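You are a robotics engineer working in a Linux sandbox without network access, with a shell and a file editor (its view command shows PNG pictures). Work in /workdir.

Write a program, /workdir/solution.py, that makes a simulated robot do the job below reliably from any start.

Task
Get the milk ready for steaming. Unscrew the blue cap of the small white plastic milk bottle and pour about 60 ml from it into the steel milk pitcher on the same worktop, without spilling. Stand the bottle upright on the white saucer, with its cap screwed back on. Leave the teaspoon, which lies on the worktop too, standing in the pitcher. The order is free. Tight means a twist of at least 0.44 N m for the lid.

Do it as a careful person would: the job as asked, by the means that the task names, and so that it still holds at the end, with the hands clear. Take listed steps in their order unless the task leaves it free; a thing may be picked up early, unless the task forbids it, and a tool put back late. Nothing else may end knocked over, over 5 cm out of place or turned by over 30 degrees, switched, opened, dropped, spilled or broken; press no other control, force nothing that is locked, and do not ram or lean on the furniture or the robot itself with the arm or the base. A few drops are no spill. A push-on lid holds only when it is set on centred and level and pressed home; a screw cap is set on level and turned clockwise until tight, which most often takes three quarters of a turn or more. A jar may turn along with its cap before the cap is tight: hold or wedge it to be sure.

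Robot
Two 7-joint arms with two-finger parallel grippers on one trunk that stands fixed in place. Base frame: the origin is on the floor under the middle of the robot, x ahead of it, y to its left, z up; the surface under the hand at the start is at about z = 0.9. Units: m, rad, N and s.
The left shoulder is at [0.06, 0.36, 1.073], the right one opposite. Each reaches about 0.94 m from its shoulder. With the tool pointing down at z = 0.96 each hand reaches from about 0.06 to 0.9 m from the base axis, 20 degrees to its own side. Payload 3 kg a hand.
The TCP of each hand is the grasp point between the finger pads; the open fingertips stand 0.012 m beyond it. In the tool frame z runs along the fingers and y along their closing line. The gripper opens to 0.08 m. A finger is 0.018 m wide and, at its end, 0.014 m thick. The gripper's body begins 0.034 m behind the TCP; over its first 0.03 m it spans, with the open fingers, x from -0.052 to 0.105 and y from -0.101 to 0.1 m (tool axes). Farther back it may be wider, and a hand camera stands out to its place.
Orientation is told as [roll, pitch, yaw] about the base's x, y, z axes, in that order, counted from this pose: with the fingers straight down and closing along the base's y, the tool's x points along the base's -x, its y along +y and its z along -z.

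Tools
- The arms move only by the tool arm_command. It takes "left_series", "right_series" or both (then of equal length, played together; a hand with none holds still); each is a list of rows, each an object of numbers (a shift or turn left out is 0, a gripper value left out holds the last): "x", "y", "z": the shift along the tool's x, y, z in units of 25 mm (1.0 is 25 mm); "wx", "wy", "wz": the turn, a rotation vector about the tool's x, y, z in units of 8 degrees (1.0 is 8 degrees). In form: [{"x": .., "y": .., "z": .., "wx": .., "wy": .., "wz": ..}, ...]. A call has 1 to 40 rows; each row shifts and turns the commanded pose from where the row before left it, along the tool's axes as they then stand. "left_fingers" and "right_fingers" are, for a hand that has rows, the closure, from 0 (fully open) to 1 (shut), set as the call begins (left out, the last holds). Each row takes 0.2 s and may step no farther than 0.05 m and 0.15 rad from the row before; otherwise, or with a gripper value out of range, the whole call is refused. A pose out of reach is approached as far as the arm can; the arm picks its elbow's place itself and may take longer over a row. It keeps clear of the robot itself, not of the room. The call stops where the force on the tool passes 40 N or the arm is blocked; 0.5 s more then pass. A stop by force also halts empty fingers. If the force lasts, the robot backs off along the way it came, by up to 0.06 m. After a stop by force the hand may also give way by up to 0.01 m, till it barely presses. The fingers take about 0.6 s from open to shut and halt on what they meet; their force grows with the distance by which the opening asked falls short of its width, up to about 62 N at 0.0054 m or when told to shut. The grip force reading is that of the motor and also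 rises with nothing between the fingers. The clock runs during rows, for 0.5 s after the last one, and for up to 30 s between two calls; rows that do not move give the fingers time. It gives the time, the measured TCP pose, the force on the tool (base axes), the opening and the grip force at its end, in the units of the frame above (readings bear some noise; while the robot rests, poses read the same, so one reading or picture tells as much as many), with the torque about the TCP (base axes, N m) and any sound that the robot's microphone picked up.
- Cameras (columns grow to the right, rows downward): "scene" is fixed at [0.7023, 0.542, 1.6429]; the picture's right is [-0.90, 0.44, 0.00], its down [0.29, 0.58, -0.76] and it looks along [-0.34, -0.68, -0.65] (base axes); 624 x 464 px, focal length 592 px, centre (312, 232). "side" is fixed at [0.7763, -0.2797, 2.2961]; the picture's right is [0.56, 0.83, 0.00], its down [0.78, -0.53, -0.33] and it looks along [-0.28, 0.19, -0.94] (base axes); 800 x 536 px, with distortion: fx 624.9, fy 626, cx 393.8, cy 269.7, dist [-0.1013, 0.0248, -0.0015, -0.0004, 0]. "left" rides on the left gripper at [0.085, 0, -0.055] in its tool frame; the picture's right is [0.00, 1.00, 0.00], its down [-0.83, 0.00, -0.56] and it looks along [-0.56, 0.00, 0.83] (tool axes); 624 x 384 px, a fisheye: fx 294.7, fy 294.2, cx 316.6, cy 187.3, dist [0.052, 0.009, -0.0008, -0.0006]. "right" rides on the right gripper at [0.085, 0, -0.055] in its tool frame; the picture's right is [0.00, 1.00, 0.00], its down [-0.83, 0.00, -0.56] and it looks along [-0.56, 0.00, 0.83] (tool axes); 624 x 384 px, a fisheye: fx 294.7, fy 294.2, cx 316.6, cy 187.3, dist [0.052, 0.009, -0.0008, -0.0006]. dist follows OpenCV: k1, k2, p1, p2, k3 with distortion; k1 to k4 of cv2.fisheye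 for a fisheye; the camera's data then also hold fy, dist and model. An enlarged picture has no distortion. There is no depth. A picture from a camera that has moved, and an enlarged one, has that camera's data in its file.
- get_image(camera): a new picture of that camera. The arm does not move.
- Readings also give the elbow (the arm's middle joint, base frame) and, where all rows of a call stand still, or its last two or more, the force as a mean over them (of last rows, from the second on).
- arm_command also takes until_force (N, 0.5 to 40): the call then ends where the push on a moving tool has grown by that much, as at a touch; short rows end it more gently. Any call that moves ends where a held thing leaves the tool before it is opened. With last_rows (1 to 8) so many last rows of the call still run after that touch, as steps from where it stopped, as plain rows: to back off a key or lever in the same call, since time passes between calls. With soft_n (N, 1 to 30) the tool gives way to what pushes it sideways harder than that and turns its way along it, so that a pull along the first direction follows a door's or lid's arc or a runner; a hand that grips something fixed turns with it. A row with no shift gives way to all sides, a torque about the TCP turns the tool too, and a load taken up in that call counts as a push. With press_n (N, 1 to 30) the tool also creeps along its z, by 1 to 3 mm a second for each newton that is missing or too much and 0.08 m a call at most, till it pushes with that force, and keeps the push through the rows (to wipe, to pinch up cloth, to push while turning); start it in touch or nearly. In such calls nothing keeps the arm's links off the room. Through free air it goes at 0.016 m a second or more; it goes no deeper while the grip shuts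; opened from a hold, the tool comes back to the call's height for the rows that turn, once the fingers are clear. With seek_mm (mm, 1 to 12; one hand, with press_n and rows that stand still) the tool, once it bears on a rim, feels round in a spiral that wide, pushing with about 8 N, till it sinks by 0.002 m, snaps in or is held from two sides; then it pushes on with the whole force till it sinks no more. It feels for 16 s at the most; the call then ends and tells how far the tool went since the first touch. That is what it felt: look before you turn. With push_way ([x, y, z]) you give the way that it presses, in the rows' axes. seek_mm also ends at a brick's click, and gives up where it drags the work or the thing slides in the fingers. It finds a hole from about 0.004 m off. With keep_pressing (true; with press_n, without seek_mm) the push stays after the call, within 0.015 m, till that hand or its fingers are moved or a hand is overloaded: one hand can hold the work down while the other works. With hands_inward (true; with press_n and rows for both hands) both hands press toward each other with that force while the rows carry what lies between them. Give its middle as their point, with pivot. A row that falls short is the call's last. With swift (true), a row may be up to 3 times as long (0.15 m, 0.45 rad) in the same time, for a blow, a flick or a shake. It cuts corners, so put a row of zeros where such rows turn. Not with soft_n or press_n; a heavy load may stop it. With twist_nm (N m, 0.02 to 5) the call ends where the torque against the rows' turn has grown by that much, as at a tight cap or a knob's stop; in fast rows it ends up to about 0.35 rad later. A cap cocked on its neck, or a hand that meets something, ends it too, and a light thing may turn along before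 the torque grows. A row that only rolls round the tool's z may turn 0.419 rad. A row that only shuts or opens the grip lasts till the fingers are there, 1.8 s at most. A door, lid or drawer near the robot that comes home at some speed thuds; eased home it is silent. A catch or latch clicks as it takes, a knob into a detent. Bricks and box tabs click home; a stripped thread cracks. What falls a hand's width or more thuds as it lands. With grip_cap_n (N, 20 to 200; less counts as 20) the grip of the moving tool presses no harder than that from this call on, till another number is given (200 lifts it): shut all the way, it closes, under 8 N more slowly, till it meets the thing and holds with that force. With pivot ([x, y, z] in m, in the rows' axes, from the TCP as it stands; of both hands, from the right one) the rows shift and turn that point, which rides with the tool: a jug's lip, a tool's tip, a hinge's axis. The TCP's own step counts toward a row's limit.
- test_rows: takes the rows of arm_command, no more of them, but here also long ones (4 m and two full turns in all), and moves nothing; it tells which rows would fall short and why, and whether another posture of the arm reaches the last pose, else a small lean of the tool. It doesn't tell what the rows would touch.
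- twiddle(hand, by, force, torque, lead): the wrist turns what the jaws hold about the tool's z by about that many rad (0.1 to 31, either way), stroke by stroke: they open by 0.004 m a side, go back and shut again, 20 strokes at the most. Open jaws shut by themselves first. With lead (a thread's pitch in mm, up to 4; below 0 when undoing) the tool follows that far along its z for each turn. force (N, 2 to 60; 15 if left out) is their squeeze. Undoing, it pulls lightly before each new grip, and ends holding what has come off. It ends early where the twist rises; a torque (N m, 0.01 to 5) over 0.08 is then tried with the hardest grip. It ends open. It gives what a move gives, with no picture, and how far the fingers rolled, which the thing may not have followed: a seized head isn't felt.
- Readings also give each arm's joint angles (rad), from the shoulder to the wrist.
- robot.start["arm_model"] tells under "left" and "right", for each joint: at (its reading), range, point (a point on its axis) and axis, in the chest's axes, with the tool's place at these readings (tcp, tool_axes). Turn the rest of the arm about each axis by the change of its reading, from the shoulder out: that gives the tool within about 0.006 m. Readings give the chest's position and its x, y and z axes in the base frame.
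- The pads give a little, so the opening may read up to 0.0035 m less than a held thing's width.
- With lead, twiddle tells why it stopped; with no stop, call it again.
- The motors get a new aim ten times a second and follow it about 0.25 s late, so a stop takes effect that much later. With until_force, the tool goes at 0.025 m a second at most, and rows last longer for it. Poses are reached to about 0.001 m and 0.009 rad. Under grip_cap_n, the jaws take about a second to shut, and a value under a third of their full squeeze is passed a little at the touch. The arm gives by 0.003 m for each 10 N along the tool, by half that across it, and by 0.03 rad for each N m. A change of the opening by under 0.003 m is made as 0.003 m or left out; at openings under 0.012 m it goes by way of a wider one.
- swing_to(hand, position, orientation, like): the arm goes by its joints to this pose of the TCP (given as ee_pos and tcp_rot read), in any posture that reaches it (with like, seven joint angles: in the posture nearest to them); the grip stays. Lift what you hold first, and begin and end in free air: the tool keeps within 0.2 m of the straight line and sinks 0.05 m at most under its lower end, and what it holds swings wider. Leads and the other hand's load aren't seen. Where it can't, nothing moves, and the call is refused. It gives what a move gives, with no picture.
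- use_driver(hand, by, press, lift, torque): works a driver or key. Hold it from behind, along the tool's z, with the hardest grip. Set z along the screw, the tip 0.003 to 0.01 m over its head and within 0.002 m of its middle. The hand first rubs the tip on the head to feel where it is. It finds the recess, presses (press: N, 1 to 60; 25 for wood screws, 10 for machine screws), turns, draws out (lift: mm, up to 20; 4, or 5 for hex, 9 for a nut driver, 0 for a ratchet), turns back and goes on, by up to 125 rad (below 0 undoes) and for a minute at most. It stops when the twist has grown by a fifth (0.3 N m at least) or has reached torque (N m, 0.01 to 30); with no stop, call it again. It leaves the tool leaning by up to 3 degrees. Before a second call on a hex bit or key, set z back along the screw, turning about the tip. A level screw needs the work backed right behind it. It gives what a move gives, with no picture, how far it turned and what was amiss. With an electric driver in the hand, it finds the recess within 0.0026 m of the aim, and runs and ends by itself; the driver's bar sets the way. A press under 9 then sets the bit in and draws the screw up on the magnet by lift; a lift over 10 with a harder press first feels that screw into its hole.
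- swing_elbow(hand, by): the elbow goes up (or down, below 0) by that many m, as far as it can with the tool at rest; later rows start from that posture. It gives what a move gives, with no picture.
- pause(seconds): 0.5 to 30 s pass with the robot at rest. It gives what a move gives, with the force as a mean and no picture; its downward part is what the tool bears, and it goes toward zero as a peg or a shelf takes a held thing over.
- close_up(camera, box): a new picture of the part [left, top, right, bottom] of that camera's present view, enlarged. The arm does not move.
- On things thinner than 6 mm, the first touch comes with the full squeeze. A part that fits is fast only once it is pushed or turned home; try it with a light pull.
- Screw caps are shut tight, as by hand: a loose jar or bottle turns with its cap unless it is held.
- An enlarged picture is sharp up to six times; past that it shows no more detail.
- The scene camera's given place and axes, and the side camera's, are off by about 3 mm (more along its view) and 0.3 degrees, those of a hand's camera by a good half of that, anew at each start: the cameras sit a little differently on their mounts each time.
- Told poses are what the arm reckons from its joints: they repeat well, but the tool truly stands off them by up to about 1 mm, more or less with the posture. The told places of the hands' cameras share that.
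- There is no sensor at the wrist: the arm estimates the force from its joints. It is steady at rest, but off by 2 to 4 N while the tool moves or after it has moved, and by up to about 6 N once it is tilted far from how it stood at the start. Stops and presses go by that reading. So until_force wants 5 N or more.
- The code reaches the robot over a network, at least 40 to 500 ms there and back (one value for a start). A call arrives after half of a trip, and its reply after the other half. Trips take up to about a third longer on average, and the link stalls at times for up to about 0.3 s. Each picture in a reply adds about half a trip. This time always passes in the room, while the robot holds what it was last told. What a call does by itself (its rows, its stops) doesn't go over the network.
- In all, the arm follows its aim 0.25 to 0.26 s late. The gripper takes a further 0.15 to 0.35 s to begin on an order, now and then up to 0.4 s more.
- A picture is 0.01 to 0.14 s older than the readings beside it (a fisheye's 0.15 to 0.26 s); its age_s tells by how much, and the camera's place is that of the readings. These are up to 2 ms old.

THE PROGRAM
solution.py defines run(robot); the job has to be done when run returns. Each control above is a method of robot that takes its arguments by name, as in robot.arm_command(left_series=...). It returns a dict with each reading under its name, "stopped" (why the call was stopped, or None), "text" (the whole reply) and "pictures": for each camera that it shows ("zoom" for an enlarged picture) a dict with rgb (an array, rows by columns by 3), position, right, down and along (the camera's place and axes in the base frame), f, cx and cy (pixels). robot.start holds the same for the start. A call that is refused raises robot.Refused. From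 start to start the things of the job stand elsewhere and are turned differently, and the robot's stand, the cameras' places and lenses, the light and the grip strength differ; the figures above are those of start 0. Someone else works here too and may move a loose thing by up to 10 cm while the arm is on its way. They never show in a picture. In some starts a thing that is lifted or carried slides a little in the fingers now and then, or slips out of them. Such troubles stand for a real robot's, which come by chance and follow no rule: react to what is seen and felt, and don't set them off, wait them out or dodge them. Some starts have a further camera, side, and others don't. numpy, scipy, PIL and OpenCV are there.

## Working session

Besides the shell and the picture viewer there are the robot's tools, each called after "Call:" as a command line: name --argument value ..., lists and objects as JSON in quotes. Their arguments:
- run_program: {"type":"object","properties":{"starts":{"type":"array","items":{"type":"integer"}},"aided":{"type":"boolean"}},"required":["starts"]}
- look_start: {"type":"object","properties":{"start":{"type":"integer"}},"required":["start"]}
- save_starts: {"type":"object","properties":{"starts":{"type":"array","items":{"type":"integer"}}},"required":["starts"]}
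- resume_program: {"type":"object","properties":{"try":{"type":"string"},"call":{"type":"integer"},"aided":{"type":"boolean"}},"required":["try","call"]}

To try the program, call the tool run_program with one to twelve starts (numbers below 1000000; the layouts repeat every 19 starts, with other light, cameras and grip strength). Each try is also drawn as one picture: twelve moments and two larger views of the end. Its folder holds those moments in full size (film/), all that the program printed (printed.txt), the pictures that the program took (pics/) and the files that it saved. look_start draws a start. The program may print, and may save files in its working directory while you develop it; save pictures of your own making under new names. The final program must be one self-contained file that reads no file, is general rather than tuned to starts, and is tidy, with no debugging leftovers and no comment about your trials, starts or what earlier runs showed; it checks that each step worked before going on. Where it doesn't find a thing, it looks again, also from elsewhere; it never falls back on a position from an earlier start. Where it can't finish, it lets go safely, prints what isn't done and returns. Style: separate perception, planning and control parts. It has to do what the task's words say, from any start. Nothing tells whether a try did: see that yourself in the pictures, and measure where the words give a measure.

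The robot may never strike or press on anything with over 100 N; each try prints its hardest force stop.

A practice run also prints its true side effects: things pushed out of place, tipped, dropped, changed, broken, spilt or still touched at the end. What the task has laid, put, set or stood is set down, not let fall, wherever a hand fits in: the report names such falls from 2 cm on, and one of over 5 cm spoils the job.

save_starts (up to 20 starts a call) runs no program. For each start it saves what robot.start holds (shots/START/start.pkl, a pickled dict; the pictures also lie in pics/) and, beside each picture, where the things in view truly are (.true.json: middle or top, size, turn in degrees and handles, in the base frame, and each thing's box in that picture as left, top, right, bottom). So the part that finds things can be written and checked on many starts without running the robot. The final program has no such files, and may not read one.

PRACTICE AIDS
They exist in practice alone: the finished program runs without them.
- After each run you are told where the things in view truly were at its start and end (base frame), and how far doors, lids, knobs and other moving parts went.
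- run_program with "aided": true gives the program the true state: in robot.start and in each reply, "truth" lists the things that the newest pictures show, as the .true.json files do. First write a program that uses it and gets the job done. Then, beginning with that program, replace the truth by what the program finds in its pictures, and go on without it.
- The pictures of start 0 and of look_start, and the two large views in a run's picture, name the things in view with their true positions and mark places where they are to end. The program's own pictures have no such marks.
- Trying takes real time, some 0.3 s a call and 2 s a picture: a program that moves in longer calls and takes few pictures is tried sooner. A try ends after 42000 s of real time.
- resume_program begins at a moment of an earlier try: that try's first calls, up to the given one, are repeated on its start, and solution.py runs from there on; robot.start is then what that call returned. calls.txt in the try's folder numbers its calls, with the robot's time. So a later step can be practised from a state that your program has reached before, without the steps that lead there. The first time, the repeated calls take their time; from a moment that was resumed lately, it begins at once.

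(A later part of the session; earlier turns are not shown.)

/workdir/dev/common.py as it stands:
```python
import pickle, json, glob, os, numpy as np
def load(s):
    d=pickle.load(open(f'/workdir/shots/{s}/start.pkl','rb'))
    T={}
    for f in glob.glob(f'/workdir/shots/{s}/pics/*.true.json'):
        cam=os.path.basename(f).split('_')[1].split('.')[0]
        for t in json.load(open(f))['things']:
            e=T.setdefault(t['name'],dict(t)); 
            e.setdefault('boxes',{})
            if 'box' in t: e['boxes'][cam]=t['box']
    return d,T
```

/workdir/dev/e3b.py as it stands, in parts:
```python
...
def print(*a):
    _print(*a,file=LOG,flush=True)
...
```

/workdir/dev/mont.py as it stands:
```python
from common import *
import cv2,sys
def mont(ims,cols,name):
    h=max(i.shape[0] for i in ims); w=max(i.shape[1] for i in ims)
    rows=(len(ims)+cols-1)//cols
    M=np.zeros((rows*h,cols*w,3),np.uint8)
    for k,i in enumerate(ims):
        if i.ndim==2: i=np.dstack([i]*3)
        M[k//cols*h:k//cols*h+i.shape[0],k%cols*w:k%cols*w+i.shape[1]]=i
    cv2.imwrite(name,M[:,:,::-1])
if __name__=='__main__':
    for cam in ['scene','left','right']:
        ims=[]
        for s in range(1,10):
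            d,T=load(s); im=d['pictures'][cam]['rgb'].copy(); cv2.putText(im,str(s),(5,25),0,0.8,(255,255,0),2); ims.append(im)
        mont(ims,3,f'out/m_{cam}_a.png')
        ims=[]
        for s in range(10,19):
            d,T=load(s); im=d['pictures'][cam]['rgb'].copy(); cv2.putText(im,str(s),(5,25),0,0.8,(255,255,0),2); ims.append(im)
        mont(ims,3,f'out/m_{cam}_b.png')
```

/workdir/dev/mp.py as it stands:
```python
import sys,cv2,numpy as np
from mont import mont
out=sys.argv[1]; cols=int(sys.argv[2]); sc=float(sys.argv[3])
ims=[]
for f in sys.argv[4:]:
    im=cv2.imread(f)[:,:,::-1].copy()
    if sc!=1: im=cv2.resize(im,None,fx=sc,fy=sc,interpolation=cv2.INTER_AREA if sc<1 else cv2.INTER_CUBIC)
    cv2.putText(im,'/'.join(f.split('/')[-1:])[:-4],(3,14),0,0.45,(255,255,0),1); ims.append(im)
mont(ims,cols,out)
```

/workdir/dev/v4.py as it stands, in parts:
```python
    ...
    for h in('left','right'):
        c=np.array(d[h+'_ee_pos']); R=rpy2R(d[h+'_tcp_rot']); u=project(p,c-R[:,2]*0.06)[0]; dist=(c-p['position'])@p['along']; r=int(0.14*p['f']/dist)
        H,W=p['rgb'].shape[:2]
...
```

View /workdir/dev/out/a.png

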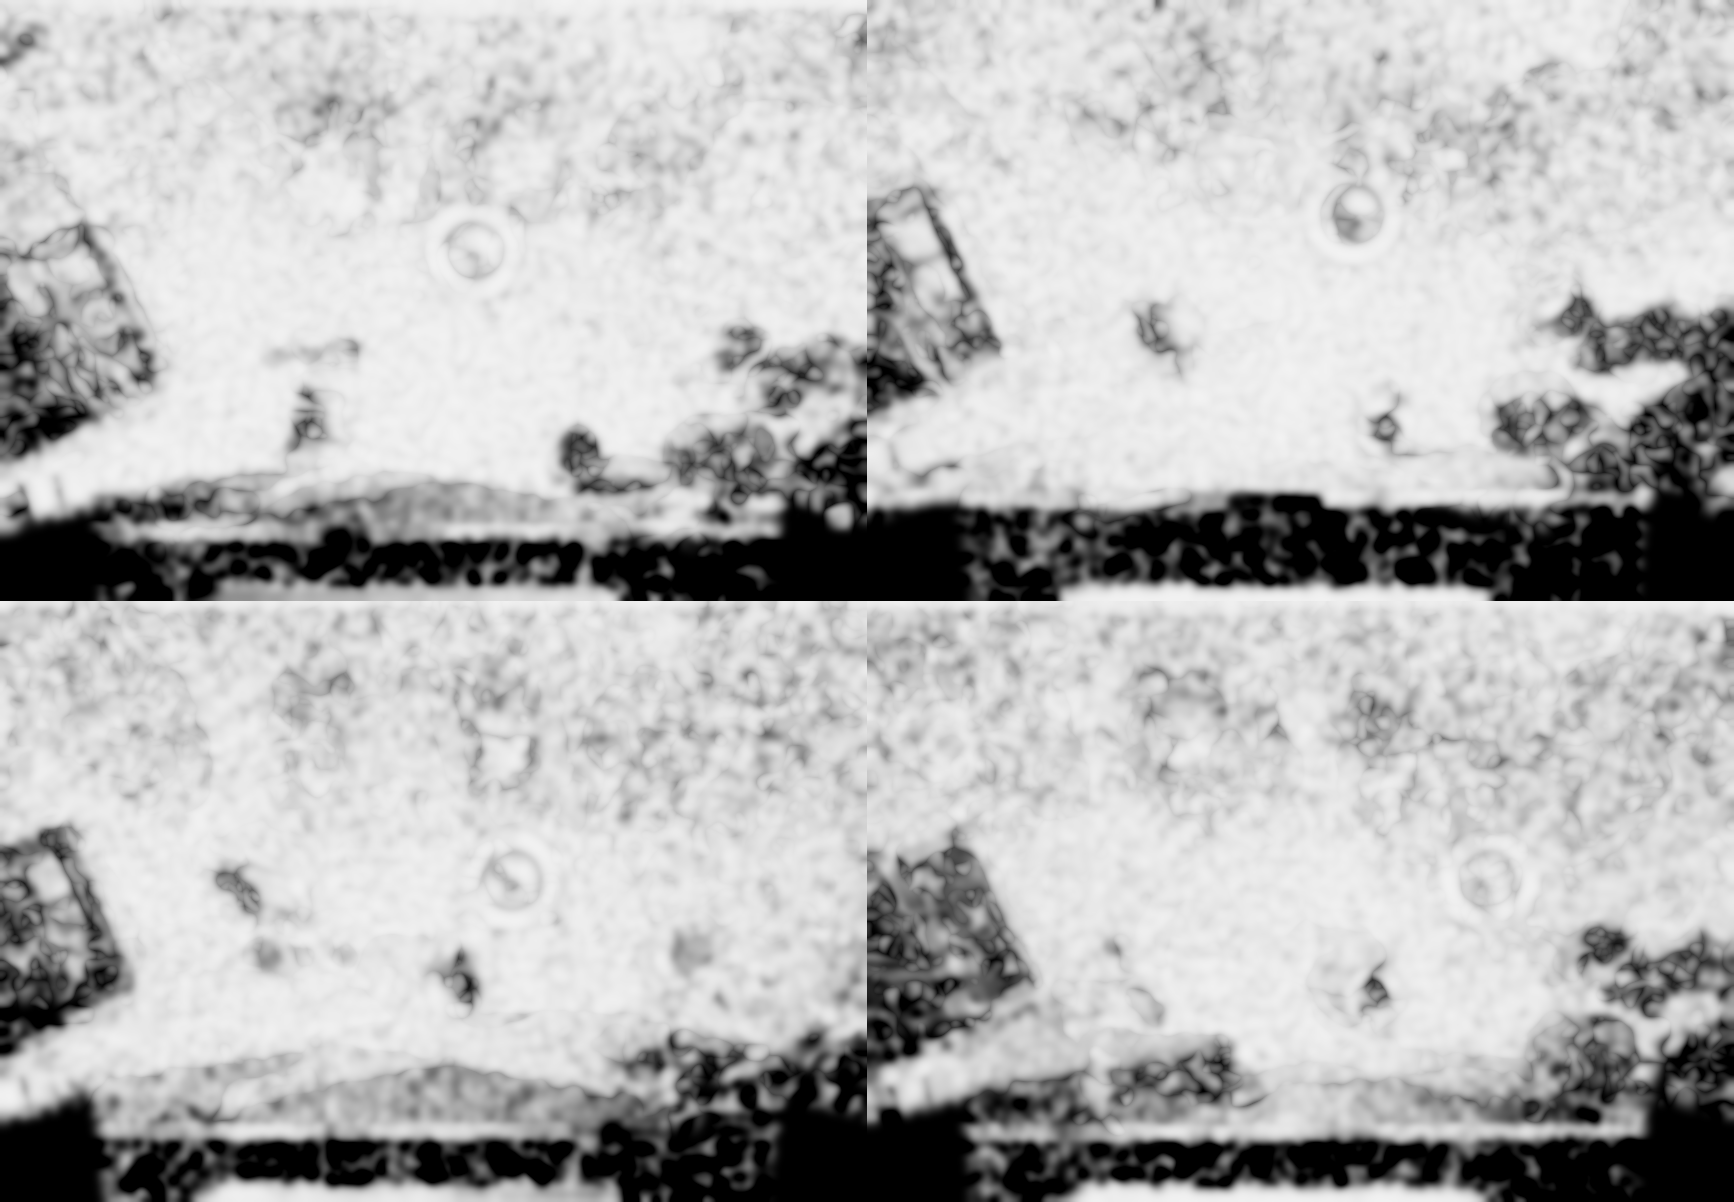

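```bash
cd /workdir/dev; python3 mp.py out/a.png 3 0.85 ../runs/004_start0/pics/{003,006,010}_left.png ../runs/004_start0/pics/{016,019,022}_right.png ../runs/004_start0/pics/025_left.png ../runs/005_start0/pics/{028_left,032_left,043_left,042_scene,033_zoom}.png
```

```text
(no output)
```

View /workdir/dev/out/a.png

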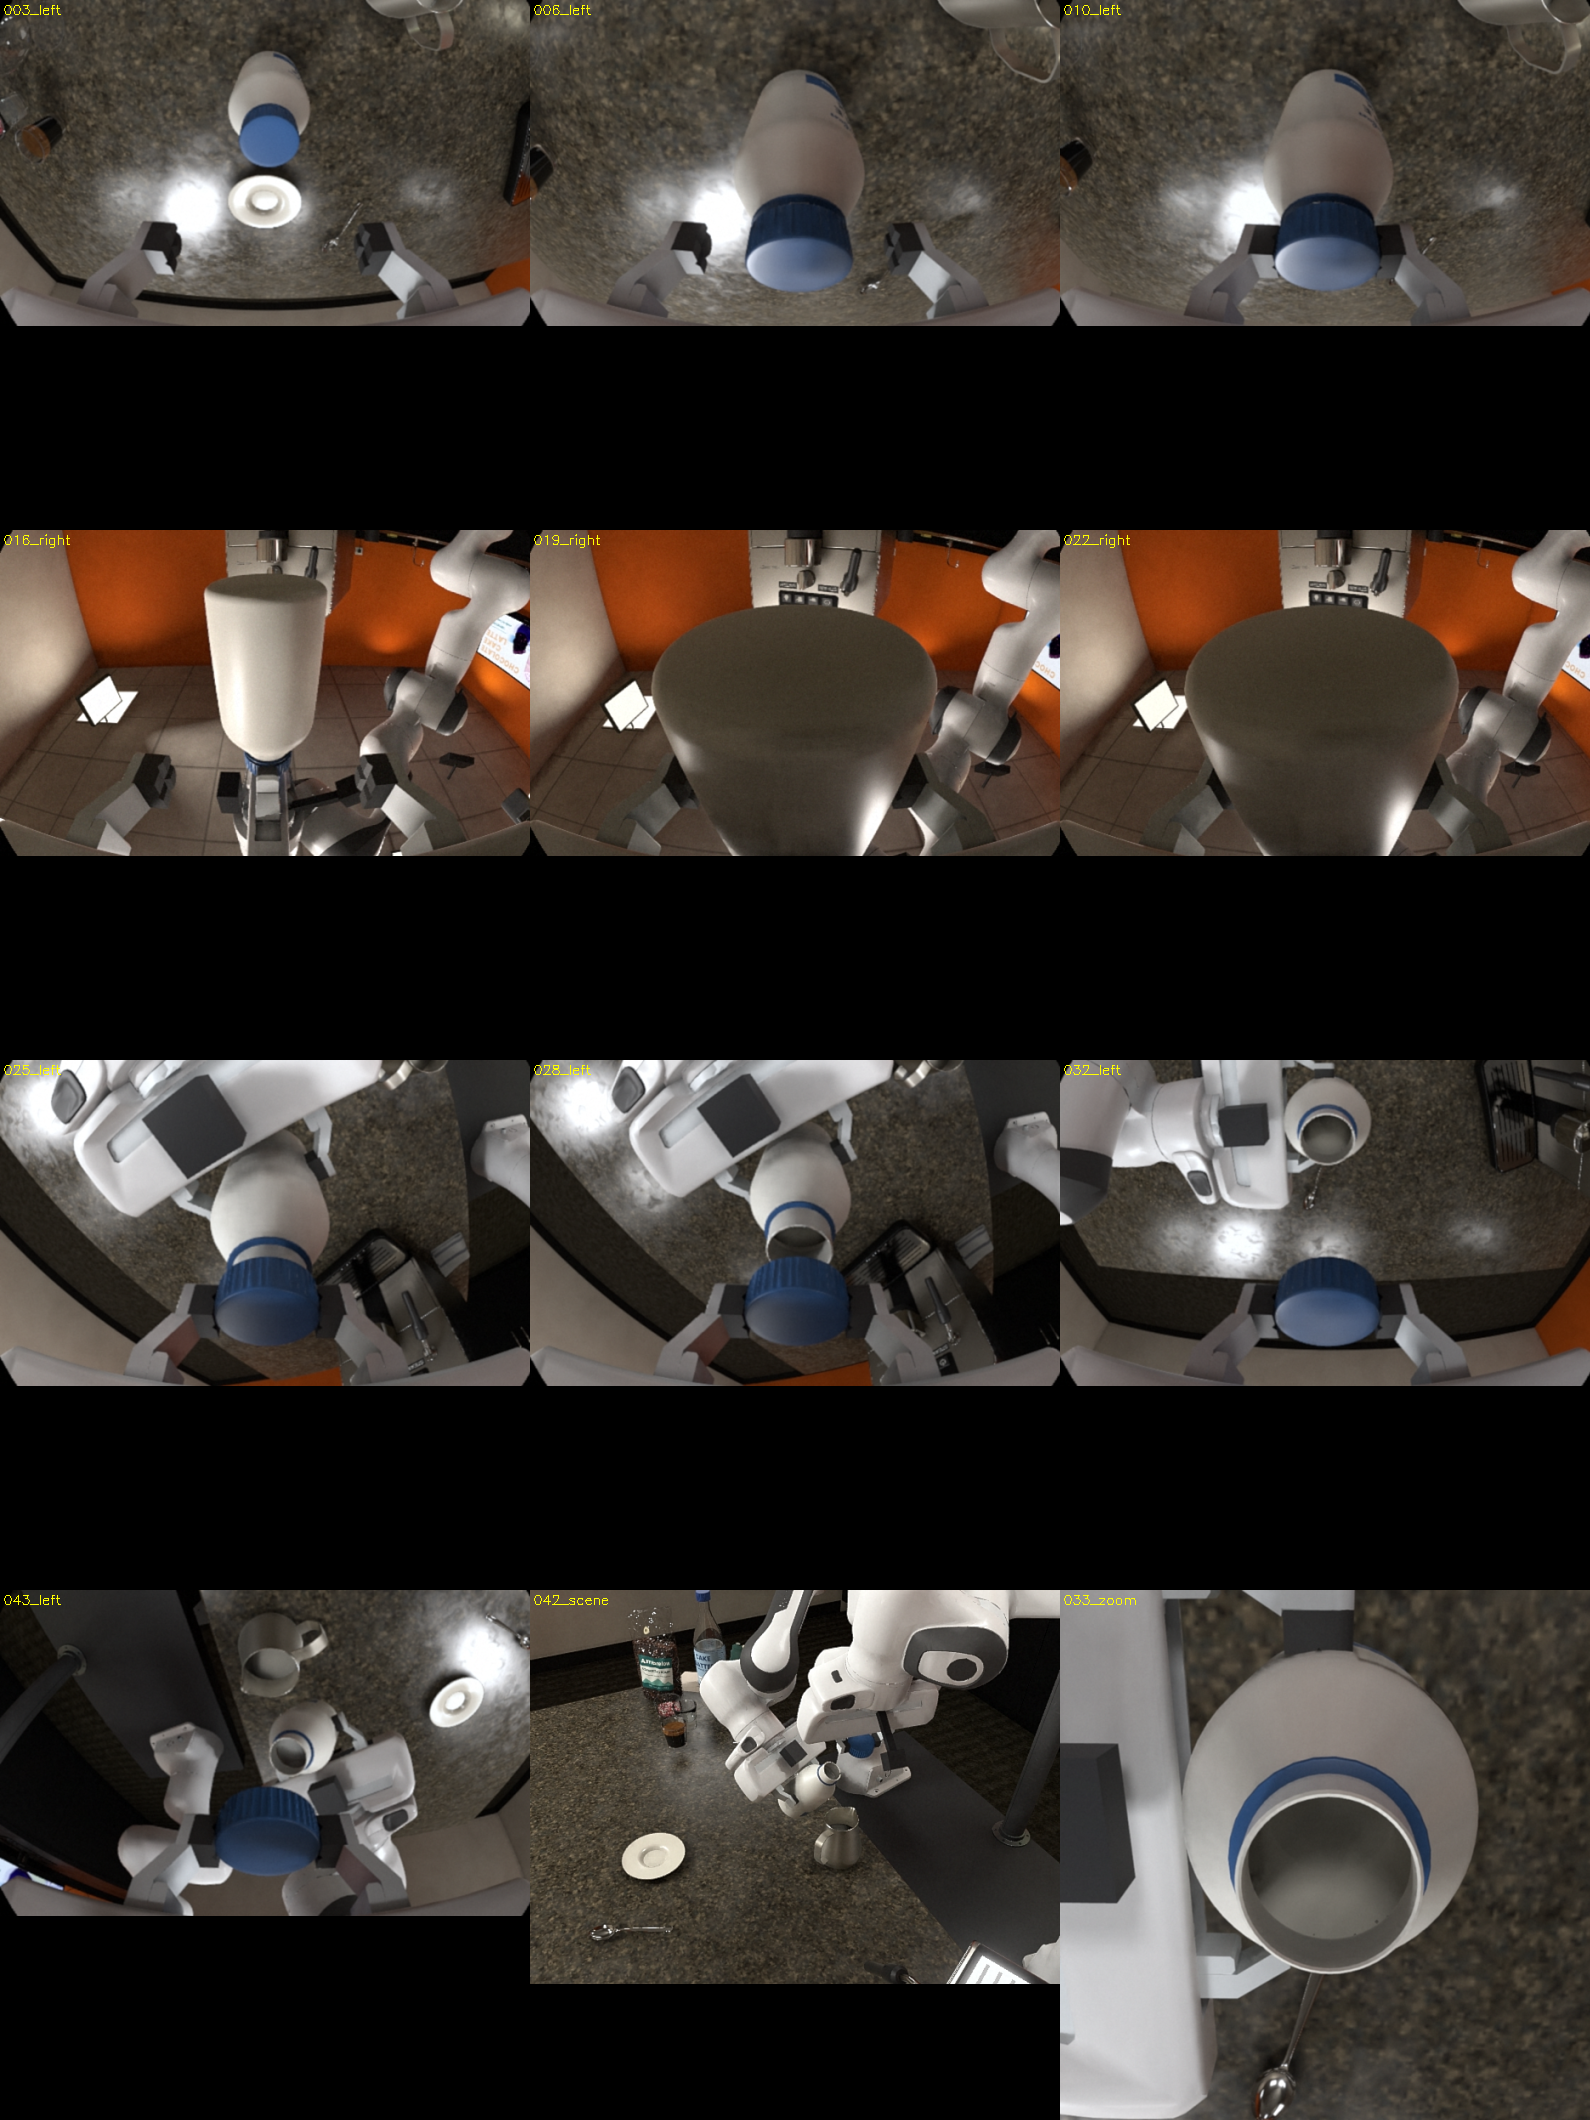

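```bash
cd /workdir/dev
cat > s_a.py <<'E'
"""Get the milk ready for steaming.

The left hand lifts the bottle by its cap and the right hand takes its body. The left hand unscrews
the cap and watches the level in the pitcher while the right hand pours. The cap is screwed on again,
the bottle is stood on the saucer and the teaspoon is stood in the pitcher.

Parts: geometry, perception (pictures to places), planning (places to poses), control (poses to
motion) and the job, which strings them together. Units are m, rad, N and ml, in the base frame.
"""
import itertools

import cv2
import numpy as np
from scipy.optimize import least_squares
from scipy.spatial.transform import Rotation

# ======================================================================================= geometry

X, Y, Z = np.eye(3)
DOWN = np.diag([-1.0, 1.0, -1.0])
HANDS = ('left', 'right')
TABLE = 0.9


def unit(vector):
    return vector / np.linalg.norm(vector)


def level(angle):
    """The horizontal unit vector (or vectors) at this bearing."""
    return np.stack([np.cos(angle), np.sin(angle), np.zeros_like(angle, dtype=float)], -1)


def bearing(vector):
    return np.arctan2(vector[1], vector[0])


def wrap(angle):
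    return (angle + np.pi) % (2 * np.pi) - np.pi


def turn(axis, angle):
    return Rotation.from_rotvec(np.asarray(axis, float) * angle).as_matrix()


def turn_between(first, second):
    """The rotation vector, in base axes, that takes the first axes to the second."""
    return Rotation.from_matrix(second @ first.T).as_rotvec()


def at_height(point, z):
    return np.array([point[0], point[1], z])


def apart(first, second):
    """The distance between two points as seen from above."""
    return np.hypot(first[0] - second[0], first[1] - second[1])


E
cat > s_b.py <<'E'
# ===================================================================================== perception

def blur(image, sigma):
    return cv2.GaussianBlur(image, (0, 0), sigma)


class View:
    """A picture with its camera's place and lens. `trim` corrects the camera's mounting."""

    def __init__(self, picture, camera, trim=np.zeros(6)):
        self.picture, self.camera = picture, camera
        axes = np.array([picture['right'], picture['down'], picture['along']], float).T
        self.position = np.asarray(picture['position'], float) + axes @ trim[:3]
        self.axes = axes @ turn(trim[3:], 1.0)
        rgb = picture['rgb'].astype(np.float32)
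        self.grey = np.log(rgb.mean(2) + 10)
        self.blue = (rgb[..., 2] - rgb[..., 0]) / (rgb[..., 2] + rgb[..., 0] + 20)

    def project(self, points):
        lens = self.picture
        x, y, z = np.moveaxis((points - self.position) @ self.axes, -1, 0)
        if lens.get('model') == 'fisheye':
            radius = np.hypot(x, y)
            angle = np.arctan2(radius, z)
            scale = angle * np.polyval([*lens['dist'][::-1], 1.0], angle ** 2) / np.maximum(radius, 1e-9)
        else:
            scale = 1 / np.maximum(z, 1e-6)
        return np.stack([lens['cx'] + lens['f'] * x * scale,
                         lens['cy'] + lens.get('fy', lens['f']) * y * scale], -1)

    def sample(self, image, points):
        """The image's values at a 2-D array of points, and which of these are in the picture."""
        pixels = np.clip(self.project(points), -1e4, 1e4).astype(np.float32)
        values = cv2.remap(image, pixels, None, cv2.INTER_LINEAR, borderMode=cv2.BORDER_REPLICATE)
        inside = ((pixels > 1) & (pixels < np.array(image.shape[::-1]) - 2)).all(-1)
        return values, inside

    def pixel_size(self, point):
        return np.linalg.norm(point - self.position) / self.picture['f']


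class Grid:
    """A horizontal raster with rows along x and columns along y."""

    def __init__(self, low, high, step):
        self.low, self.step = np.array(low[:2], float), step
        self.xy = np.stack(np.meshgrid(*[np.arange(a, b, step) for a, b in zip(low[:2], high)],
                                       indexing='ij'), -1)
        self.shape = self.xy.shape[:2]

    def points(self, z):
        return np.dstack([self.xy, np.full(self.shape, z)])

    def cells(self, points):
        index = np.rint((points[..., :2] - self.low) / self.step).astype(int)
        return tuple(np.moveaxis(np.clip(index, 0, np.array(self.shape) - 1), -1, 0))


WORKTOP = Grid((0.2, -0.7), (1.1, 0.6), 0.0015)


def clear_of_fingers(view, points):
    """Which points a hand camera sees past its own open fingers."""
    x, y, z = np.moveaxis((points - view.position) @ view.axes, -1, 0)
    return (y < 0.22 * z) | ((y < 0.9 * z) & (np.abs(x) < 0.3 * z))


def grain(view):
    """The worktop's speckle as this view would show it from straight above, at unit contrast."""
    points = WORKTOP.points(TABLE)
    flat, inside = view.sample(view.grey, points)
    inside &= clear_of_fingers(view, points)
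    band = blur(flat, 1.2) - blur(flat, 4)
    return band / np.sqrt(blur(band * band, 4) + 1e-4) * cv2.erode(inside.astype(np.uint8), np.ones((7, 7)))


def match_grain(first, second, half=14, reach=7):
    """Pairs of raster cells at which two grain images show the same patch."""
    pairs = []
    edge = half + reach
    for row, col in itertools.product(*[range(edge, size - edge, 3 * half) for size in first.shape]):
        patch = first[row - half:row + half + 1, col - half:col + half + 1]
        window = second[row - edge:row + edge + 1, col - edge:col + edge + 1]
        if not (patch.all() and window.all()):
            continue
        score = cv2.matchTemplate(window, patch, cv2.TM_CCOEFF_NORMED)
        i, j = np.unravel_index(score.argmax(), score.shape)
        if score[i, j] > 0.6 and 0 < i < 2 * reach and 0 < j < 2 * reach:
            shift = [i + vertex(*score[i - 1:i + 2, j]), j + vertex(*score[i, j - 1:j + 2])]
            pairs.append([(row, col), np.add((row, col), shift) - reach])
    return np.reshape(pairs, (-1, 2, 2))


def vertex(before, peak, after):
    """Where, from -0.5 to 0.5, the parabola through three samples peaks."""
    return np.clip(0.5 * (after - before) / np.maximum(2 * peak - before - after, 1e-9), -0.5, 0.5)


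def calibrate(views):
    """The mounting error of each hand camera, from patches of the worktop seen in several views."""
    grains = [grain(view) for view in views]
    owners, spots = [], []
    for i, j in itertools.combinations(range(len(views)), 2):
        pairs = match_grain(grains[i], grains[j])
        owners += [(i, j)] * len(pairs)
        spots += list(WORKTOP.low + pairs * WORKTOP.step)
    if len(spots) < 50:
        return {hand: np.zeros(6) for hand in HANDS}
    owners = np.array(owners)
    spots = np.dstack([spots, np.full(owners.shape, TABLE)])
    spread = np.r_[np.tile([0.002] * 3 + [0.003] * 3, 2), np.tile([0.0003] * 3 + [0.0005] * 3, len(views))]
    rays = spots - np.array([view.position for view in views])[owners]

    def misfit(scaled):
        errors = (scaled * spread).reshape(-1, 6)
        origins, turns = [], []
        for view, own in zip(views, errors[2:]):
            trim = errors[HANDS.index(view.camera)] + own
            origins.append(view.position + view.axes @ trim[:3])
            turns.append(view.axes @ trim[3:])
        origin, ray = np.array(origins)[owners], rays + np.cross(np.array(turns)[owners], rays)
        hit = origin[..., :2] + ray[..., :2] * (TABLE - origin[..., 2:]) / ray[..., 2:]
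        gap = (hit[:, 0] - hit[:, 1]).ravel() / 0.0005
        return np.r_[gap / (1 + gap ** 2) ** 0.25, scaled]

    errors = least_squares(misfit, np.zeros(len(spread))).x * spread
    return dict(zip(HANDS, errors[:12].reshape(2, 6)))


E
cat > t0.py <<'E'
import pickle,time,sys,glob
for f in 'ab': exec(open(f'/workdir/dev/s_{f}.py').read())
from mont import mont
np.set_printoptions(precision=2,suppress=True,linewidth=200)
def L(f): return pickle.load(open(f,'rb'))
SS=[1,2,4,6,7,8,11,16,17,18]
def pic(s,n): return L(f'/workdir/runs/006_start{s}/{n}.pkl')[0]
def truth(s): return L(f'/workdir/runs/006_start{s}/sp2.pkl')[2]
def trims(s): return L('/workdir/dev/out/trims.pkl')[s]
def view(s,n):
    h='right' if 'right' in n else 'left'
    return View(pic(s,n),h,trims(s)[h])
def paxis(t):
    a=np.radians(t['yaw']); return np.r_[np.array(t['centre'][:2])+0.018*np.array([np.cos(a),np.sin(a)]),0.996],a
def draw(im,v,P,col=(255,0,0),closed=False):
    uv=v.project(P); cv2.polylines(im,[np.round(uv*16).astype(np.int32)],closed,col,1,cv2.LINE_AA,4)
E
cat > t1.py <<'E'
from t0 import *
R={}
for s in SS:
    V=[View(pic(s,f's{k}{h}'),h) for k in range(3) for h in HANDS]
    t=time.time(); a=calibrate(V); t=time.time()-t
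    b=calibrate(V+[View(pic(s,n),'left') for n in('wcap2','wpit0','wpit1','wpit2','wsp0','wsp1','wsp2')]); R[s]=b
    print(s,round(t,1),a['left']*1e3,a['right']*1e3); print('      ',b['left']*1e3,b['right']*1e3)
pickle.dump(R,open('out/trims.pkl','wb'))
E
python3 t1.py
```

```text
1 0.7 [-2.1   1.4  -3.05  0.5   1.08  0.59] [ 2.12 -0.16  2.15  0.6  -0.15 -1.47]
       [-0.15  0.57 -3.37 -0.37  1.25  0.78] [ 4.21 -1.07  1.72  0.01 -0.22 -1.14]
2 0.6 [ 0.32  0.49 -0.83  0.43 -0.36 -1.32] [-0.3   2.14 -1.91 -0.52  0.52  2.71]
       [-0.51  0.26 -0.38 -0.87  0.58 -1.19] [-0.72  2.03 -1.36 -1.05  0.9   3.36]
4 0.7 [ 0.92 -1.44 -0.5  -0.21 -0.51 -1.08] [-0.95  2.17  4.89 -2.61  1.79 -0.16]
       [ 1.34 -0.01  0.76 -1.23  0.13  0.14] [ 0.12  3.05  6.18 -3.55  1.76  1.27]
6 0.7 [ 2.88 -0.49 -1.73 -0.59  0.04  1.15] [-2.83 -0.76  2.    0.81 -0.93  2.11]
       [ 1.15 -0.31 -1.26 -0.94  0.    1.96] [-4.05 -0.99  2.4  -0.05 -1.02  2.76]
7 0.7 [ 0.77  0.14 -0.18  0.52  0.7  -0.04] [-0.74  0.79 -0.1   2.15  2.31 -0.94]
       [ 0.34  1.96  0.76 -0.88  0.64  0.33] [-0.66  2.65  1.26  1.75  2.39 -0.39]
8 0.7 [-0.12  1.57  0.87 -3.63 -0.37 -4.97] [ 0.13 -1.09 -1.81 -2.5   0.26  0.58]
       [ 0.84  1.12  0.25 -4.09  0.18 -2.87] [ 1.45 -2.52 -1.51 -2.41  0.78  2.41]
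11 0.6 [-0.23 -0.09  0.65 -3.36  1.17 -1.63] [ 0.24  0.26 -1.5  -0.35  2.87  1.64]
       [-0.39 -1.03  0.91 -3.78  1.2  -0.97] [ 0.61 -0.86 -1.71 -0.76  2.54  2.41]
16 0.6 [ 0.97 -1.27 -3.05  1.45  0.02  0.58] [-0.89  0.79 -5.51  2.18 -0.07 -2.39]
       [ 0.87 -1.86 -3.14  0.15  0.17  1.12] [-0.73  0.18 -5.44  1.87 -0.11 -1.47]
17 0.7 [-1.58 -0.96 -0.18  0.35  1.55  1.87] [ 1.56  1.85  0.18  2.85 -0.27 -4.53]
       [-0.42 -0.78  0.41 -0.83  1.59  1.94] [ 3.22  2.24  0.74  2.04 -0.17 -4.43]
18 0.6 [ 0.52  0.23 -2.39 -0.81 -0.11 -1.33] [-0.52 -2.22  1.72 -2.29  0.39  0.27]
       [ 0.85 -0.18 -2.85 -2.34 -0.11 -0.54] [ 0.01 -2.98  1.52 -3.27  0.24  1.21]
```

```bash
cd /workdir/dev; cat > t2.py <<'E'
from t0 import *
from scipy.optimize import minimize
ims=[];prof=[]
for s in SS:
    P,yaw=paxis(truth(s)['milk pitcher']); V=[view(s,f'pit{k}') for k in range(3)]
    G=[blur(v.grey,1.2)-blur(v.grey,4) for v in V]
    a=yaw+np.radians(np.linspace(70,290,200))
    def sc(x): 
        Q=(P+x[:3]*1e-3+level(a)*(0.031+x[3]*1e-3))[None]
        return -sum(np.clip(v.sample(g,Q)[0],-.1,.2).mean() for v,g in zip(V,G))
    x=min((np.array([i,j,k,0]) for i in np.arange(-3,3,.5) for j in np.arange(-3,3,.5) for k in(-1,0,1)),key=sc)
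    r=minimize(sc,x,method='Nelder-Mead',options=dict(initial_simplex=np.vstack([x,x+np.eye(4)*.4]))); c=P+r.x[:3]*1e-3
    # level line : (r,z) from three views
    H=[]
    def lv(rz):
        t=0
        for v in V:
            az=bearing(c-v.position); A=az+np.radians(np.linspace(-45,45,60))
            Q=np.stack([at_height(c,rz[1])+level(A)*(rz[0]+d) for d in(-.0004,.0004)])
            g=v.sample(v.grey,Q)[0]; t+=np.minimum(np.abs(g[1]-g[0]),.25).mean()
        return t
    rs=np.arange(.032,.041,.0002); zs=np.arange(.93,.97,.0004)
    S=np.array([[lv((r_,z)) for r_ in rs] for z in zs]); i,j=np.unravel_index(S.argmax(),S.shape)
    print(s,r.x,round(r.fun,2),'level',round(zs[i]-c[2]+.996,4),'r',round(rs[j],4))
    if len(ims)<8:
      for v in V[:2]:
        U,W=np.meshgrid(np.arange(-.085,.05,.00033),np.arange(-.045,.045,.00033))
        im=v.sample(v.picture['rgb'],c+U[...,None]*level(yaw)+W[...,None]*level(yaw+np.pi/2))[0]
        im[15::30,15::30]=(255,0,0); ims.append(im)
    A,Rr=np.meshgrid(np.radians(np.arange(-180,180,1)),np.arange(.025,.05,.0001))
    prof+=[np.clip(v.sample(g,c+level(A+yaw)*Rr[...,None])[0],-.1,.2) for v,g in zip(V,G)]
m=np.mean(prof,0); print([(a,round(25+m[:,a+180].argmax()*.1,1)) for a in range(-90,91,5)])
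ims.append(np.clip(m*1000+50,0,255).astype(np.uint8))
mont(ims,3,'out/a.png')
E
python3 t2.py
```

```text
1 [-1.77  1.23  2.   -0.34] -0.52 level 0.9484 r 0.037Traceback (most recent call last):
  File "/workdir/dev/t2.py", line 28, in <module>
    im=v.sample(v.picture['rgb'],c+U[...,None]*level(yaw)+W[...,None]*level(yaw+np.pi/2))[0]
       ~~~~~~~~^^^^^^^^^^^^^^^^^^^^^^^^^^^^^^^^^^^^^^^^^^^^^^^^^^^^^^^^^^^^^^^^^^^^^^^^^^
  File "<string>", line 35, in sample
ValueError: operands could not be broadcast together with shapes (273,410,2) (3,) 
```

View /workdir/dev/out/a.png

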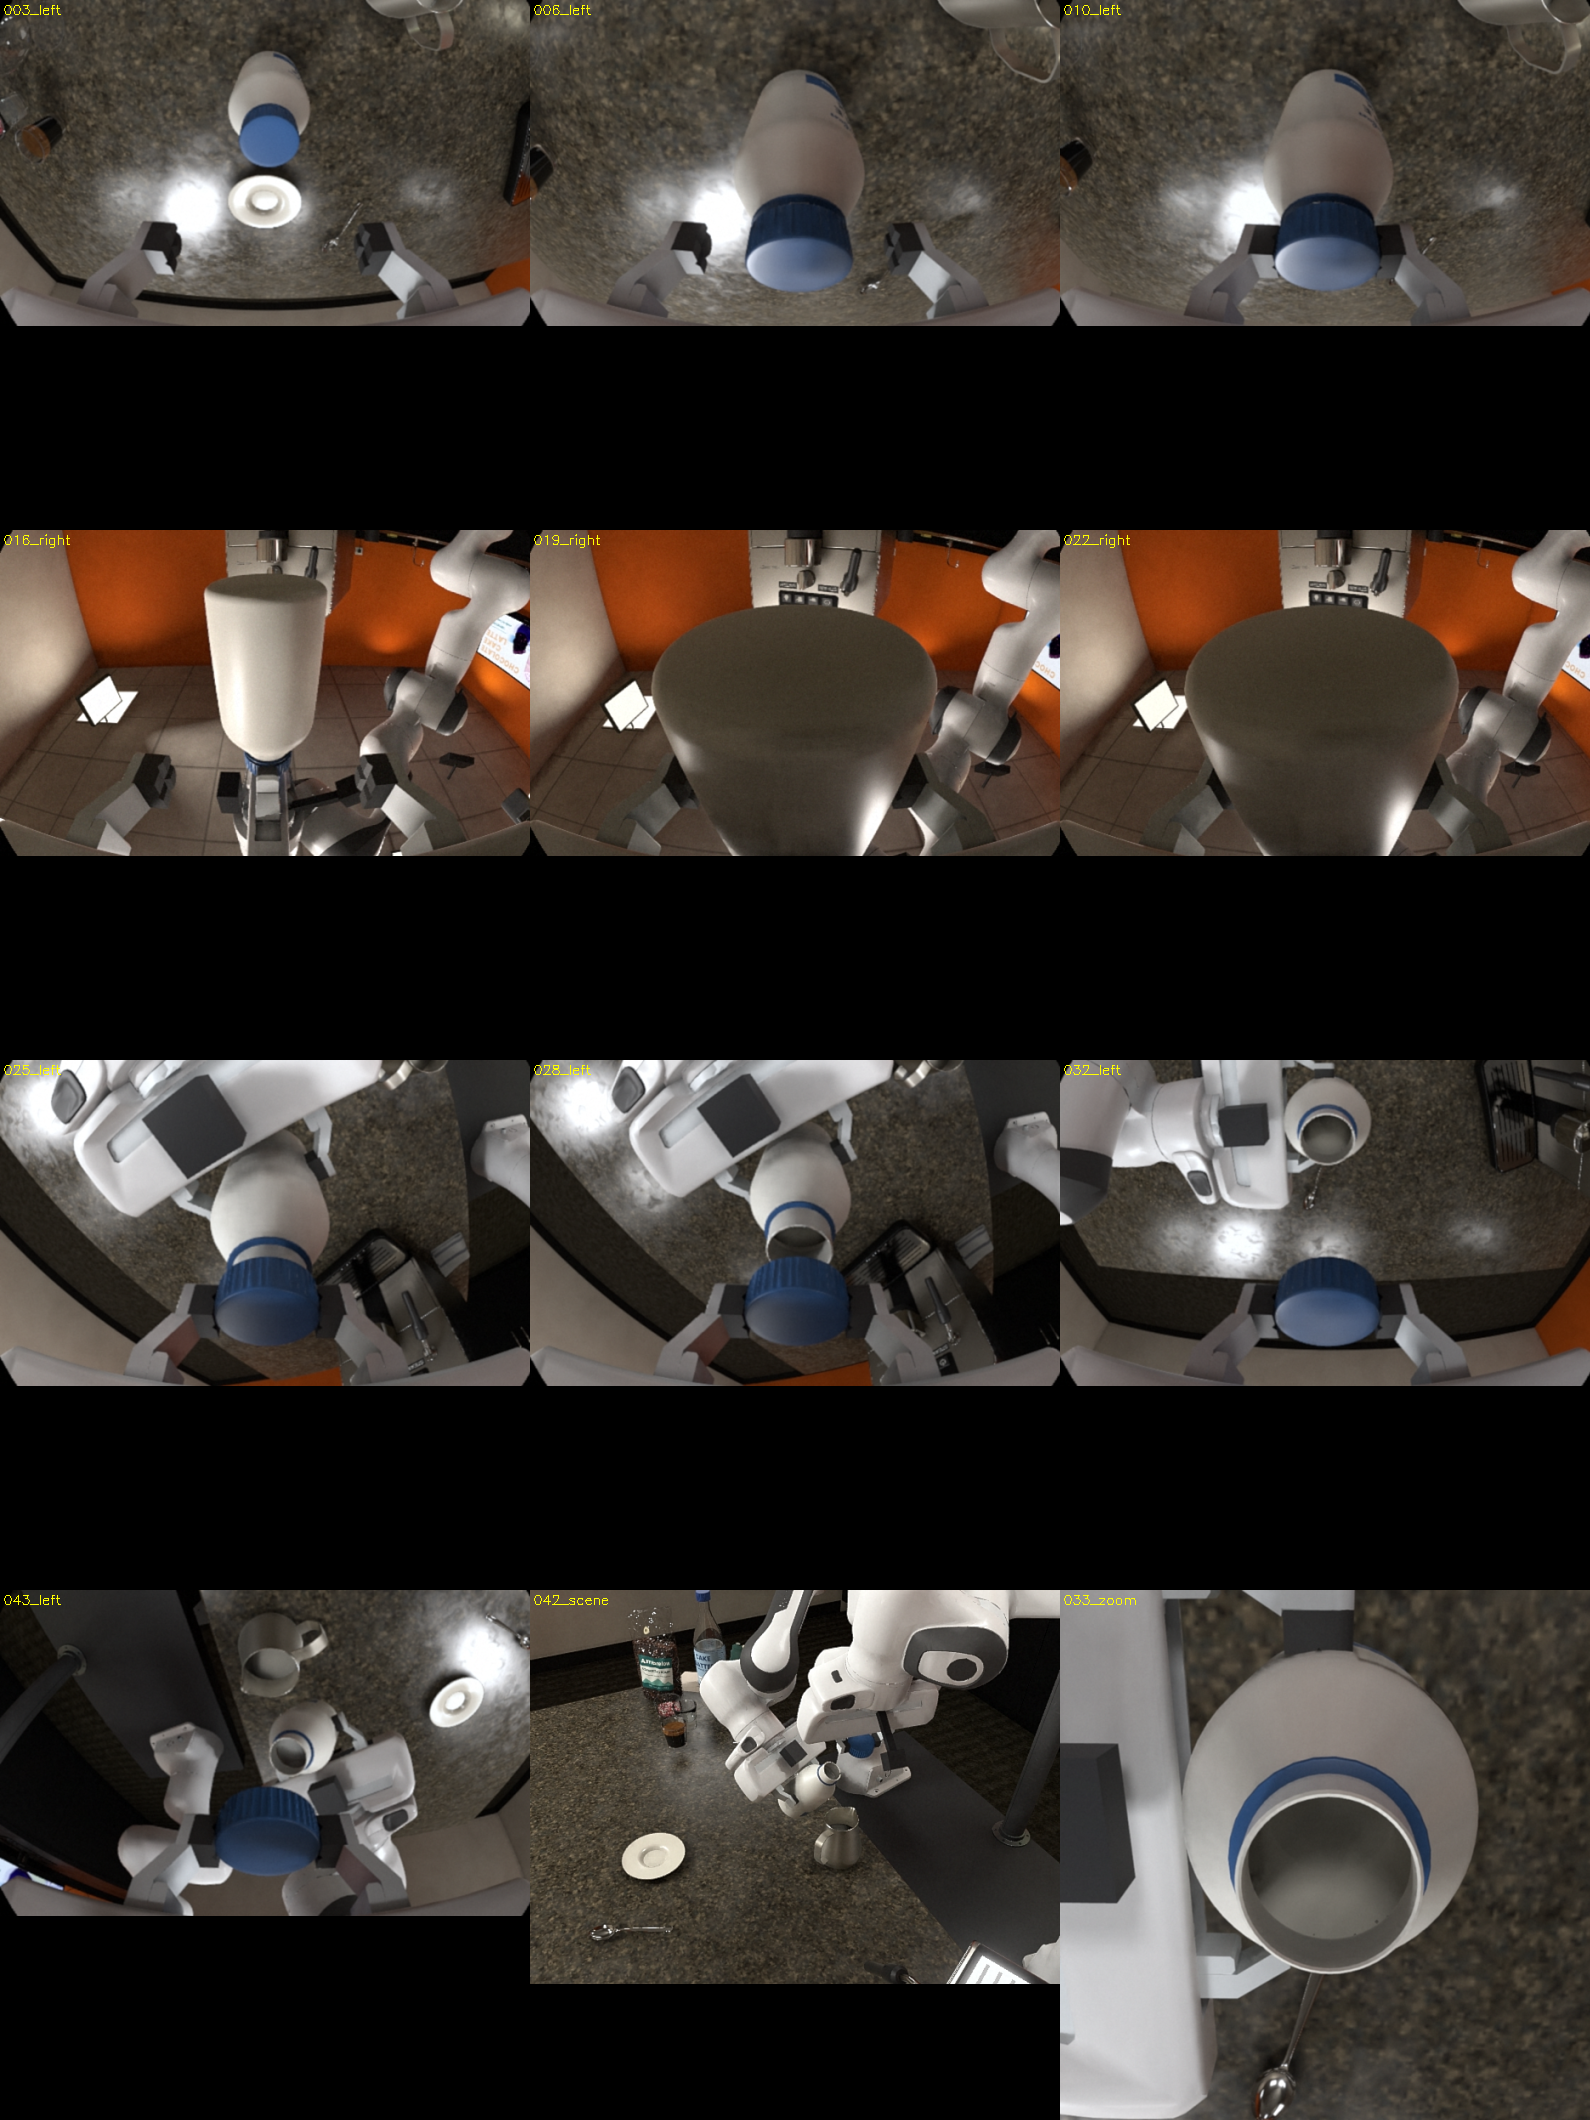

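```bash
cd /workdir/dev; sed -i 's/np.array(image.shape\[::-1\]) - 2/np.array(image.shape[1::-1]) - 2/' s_b.py; sed -i 's/len(ims)<8/len(ims)<5/' t2.py; python3 t2.py
```

```text
1 [-1.77  1.23  2.   -0.34] -0.52 level 0.9484 r 0.037
2 [-1.11  1.2   2.06 -0.14] -0.53 level 0.9507 r 0.0354
4 [-1.14 -1.27  1.5  -0.42] -0.47 level 0.9453 r 0.0384
6 [-0.89 -2.51  2.27 -0.09] -0.4 level 0.9469 r 0.0376
7 [-0.44 -0.87  1.69 -0.24] -0.49 level 0.9479 r 0.0374
8 [ 0.07 -0.43  2.75 -0.22] -0.46 level 0.948 r 0.037
11 [ 1.71  0.13  1.71 -0.15] -0.41 level 0.9455 r 0.038
16 [ 1.06 -2.63  1.28 -0.13] -0.44 level 0.9455 r 0.0382
17 [ 1.55  2.36  2.02 -0.1 ] -0.46 level 0.9512 r 0.0352
18 [-1.44  1.19  2.21 -0.16] -0.53 level 0.9478 r 0.0372
[(-90, np.float64(30.8)), (-85, np.float64(30.9)), (-80, np.float64(30.9)), (-75, np.float64(30.9)), (-70, np.float64(30.8)), (-65, np.float64(30.8)), (-60, np.float64(30.9)), (-55, np.float64(30.9)), (-50, np.float64(30.9)), (-45, np.float64(30.9)), (-40, np.float64(30.9)), (-35, np.float64(30.9)), (-30, np.float64(31.1)), (-25, np.float64(32.0)), (-20, np.float64(33.1)), (-15, np.float64(34.6)), (-10, np.float64(36.7)), (-5, np.float64(38.3)), (0, np.float64(38.8)), (5, np.float64(38.1)), (10, np.float64(36.5)), (15, np.float64(34.6)), (20, np.float64(33.0)), (25, np.float64(32.0)), (30, np.float64(31.3)), (35, np.float64(31.0)), (40, np.float64(30.9)), (45, np.float64(30.9)), (50, np.float64(30.8)), (55, np.float64(30.9)), (60, np.float64(30.9)), (65, np.float64(30.9)), (70, np.float64(30.8)), (75, np.float64(30.8)), (80, np.float64(30.8)), (85, np.float64(30.8)), (90, np.float64(30.8))]
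```

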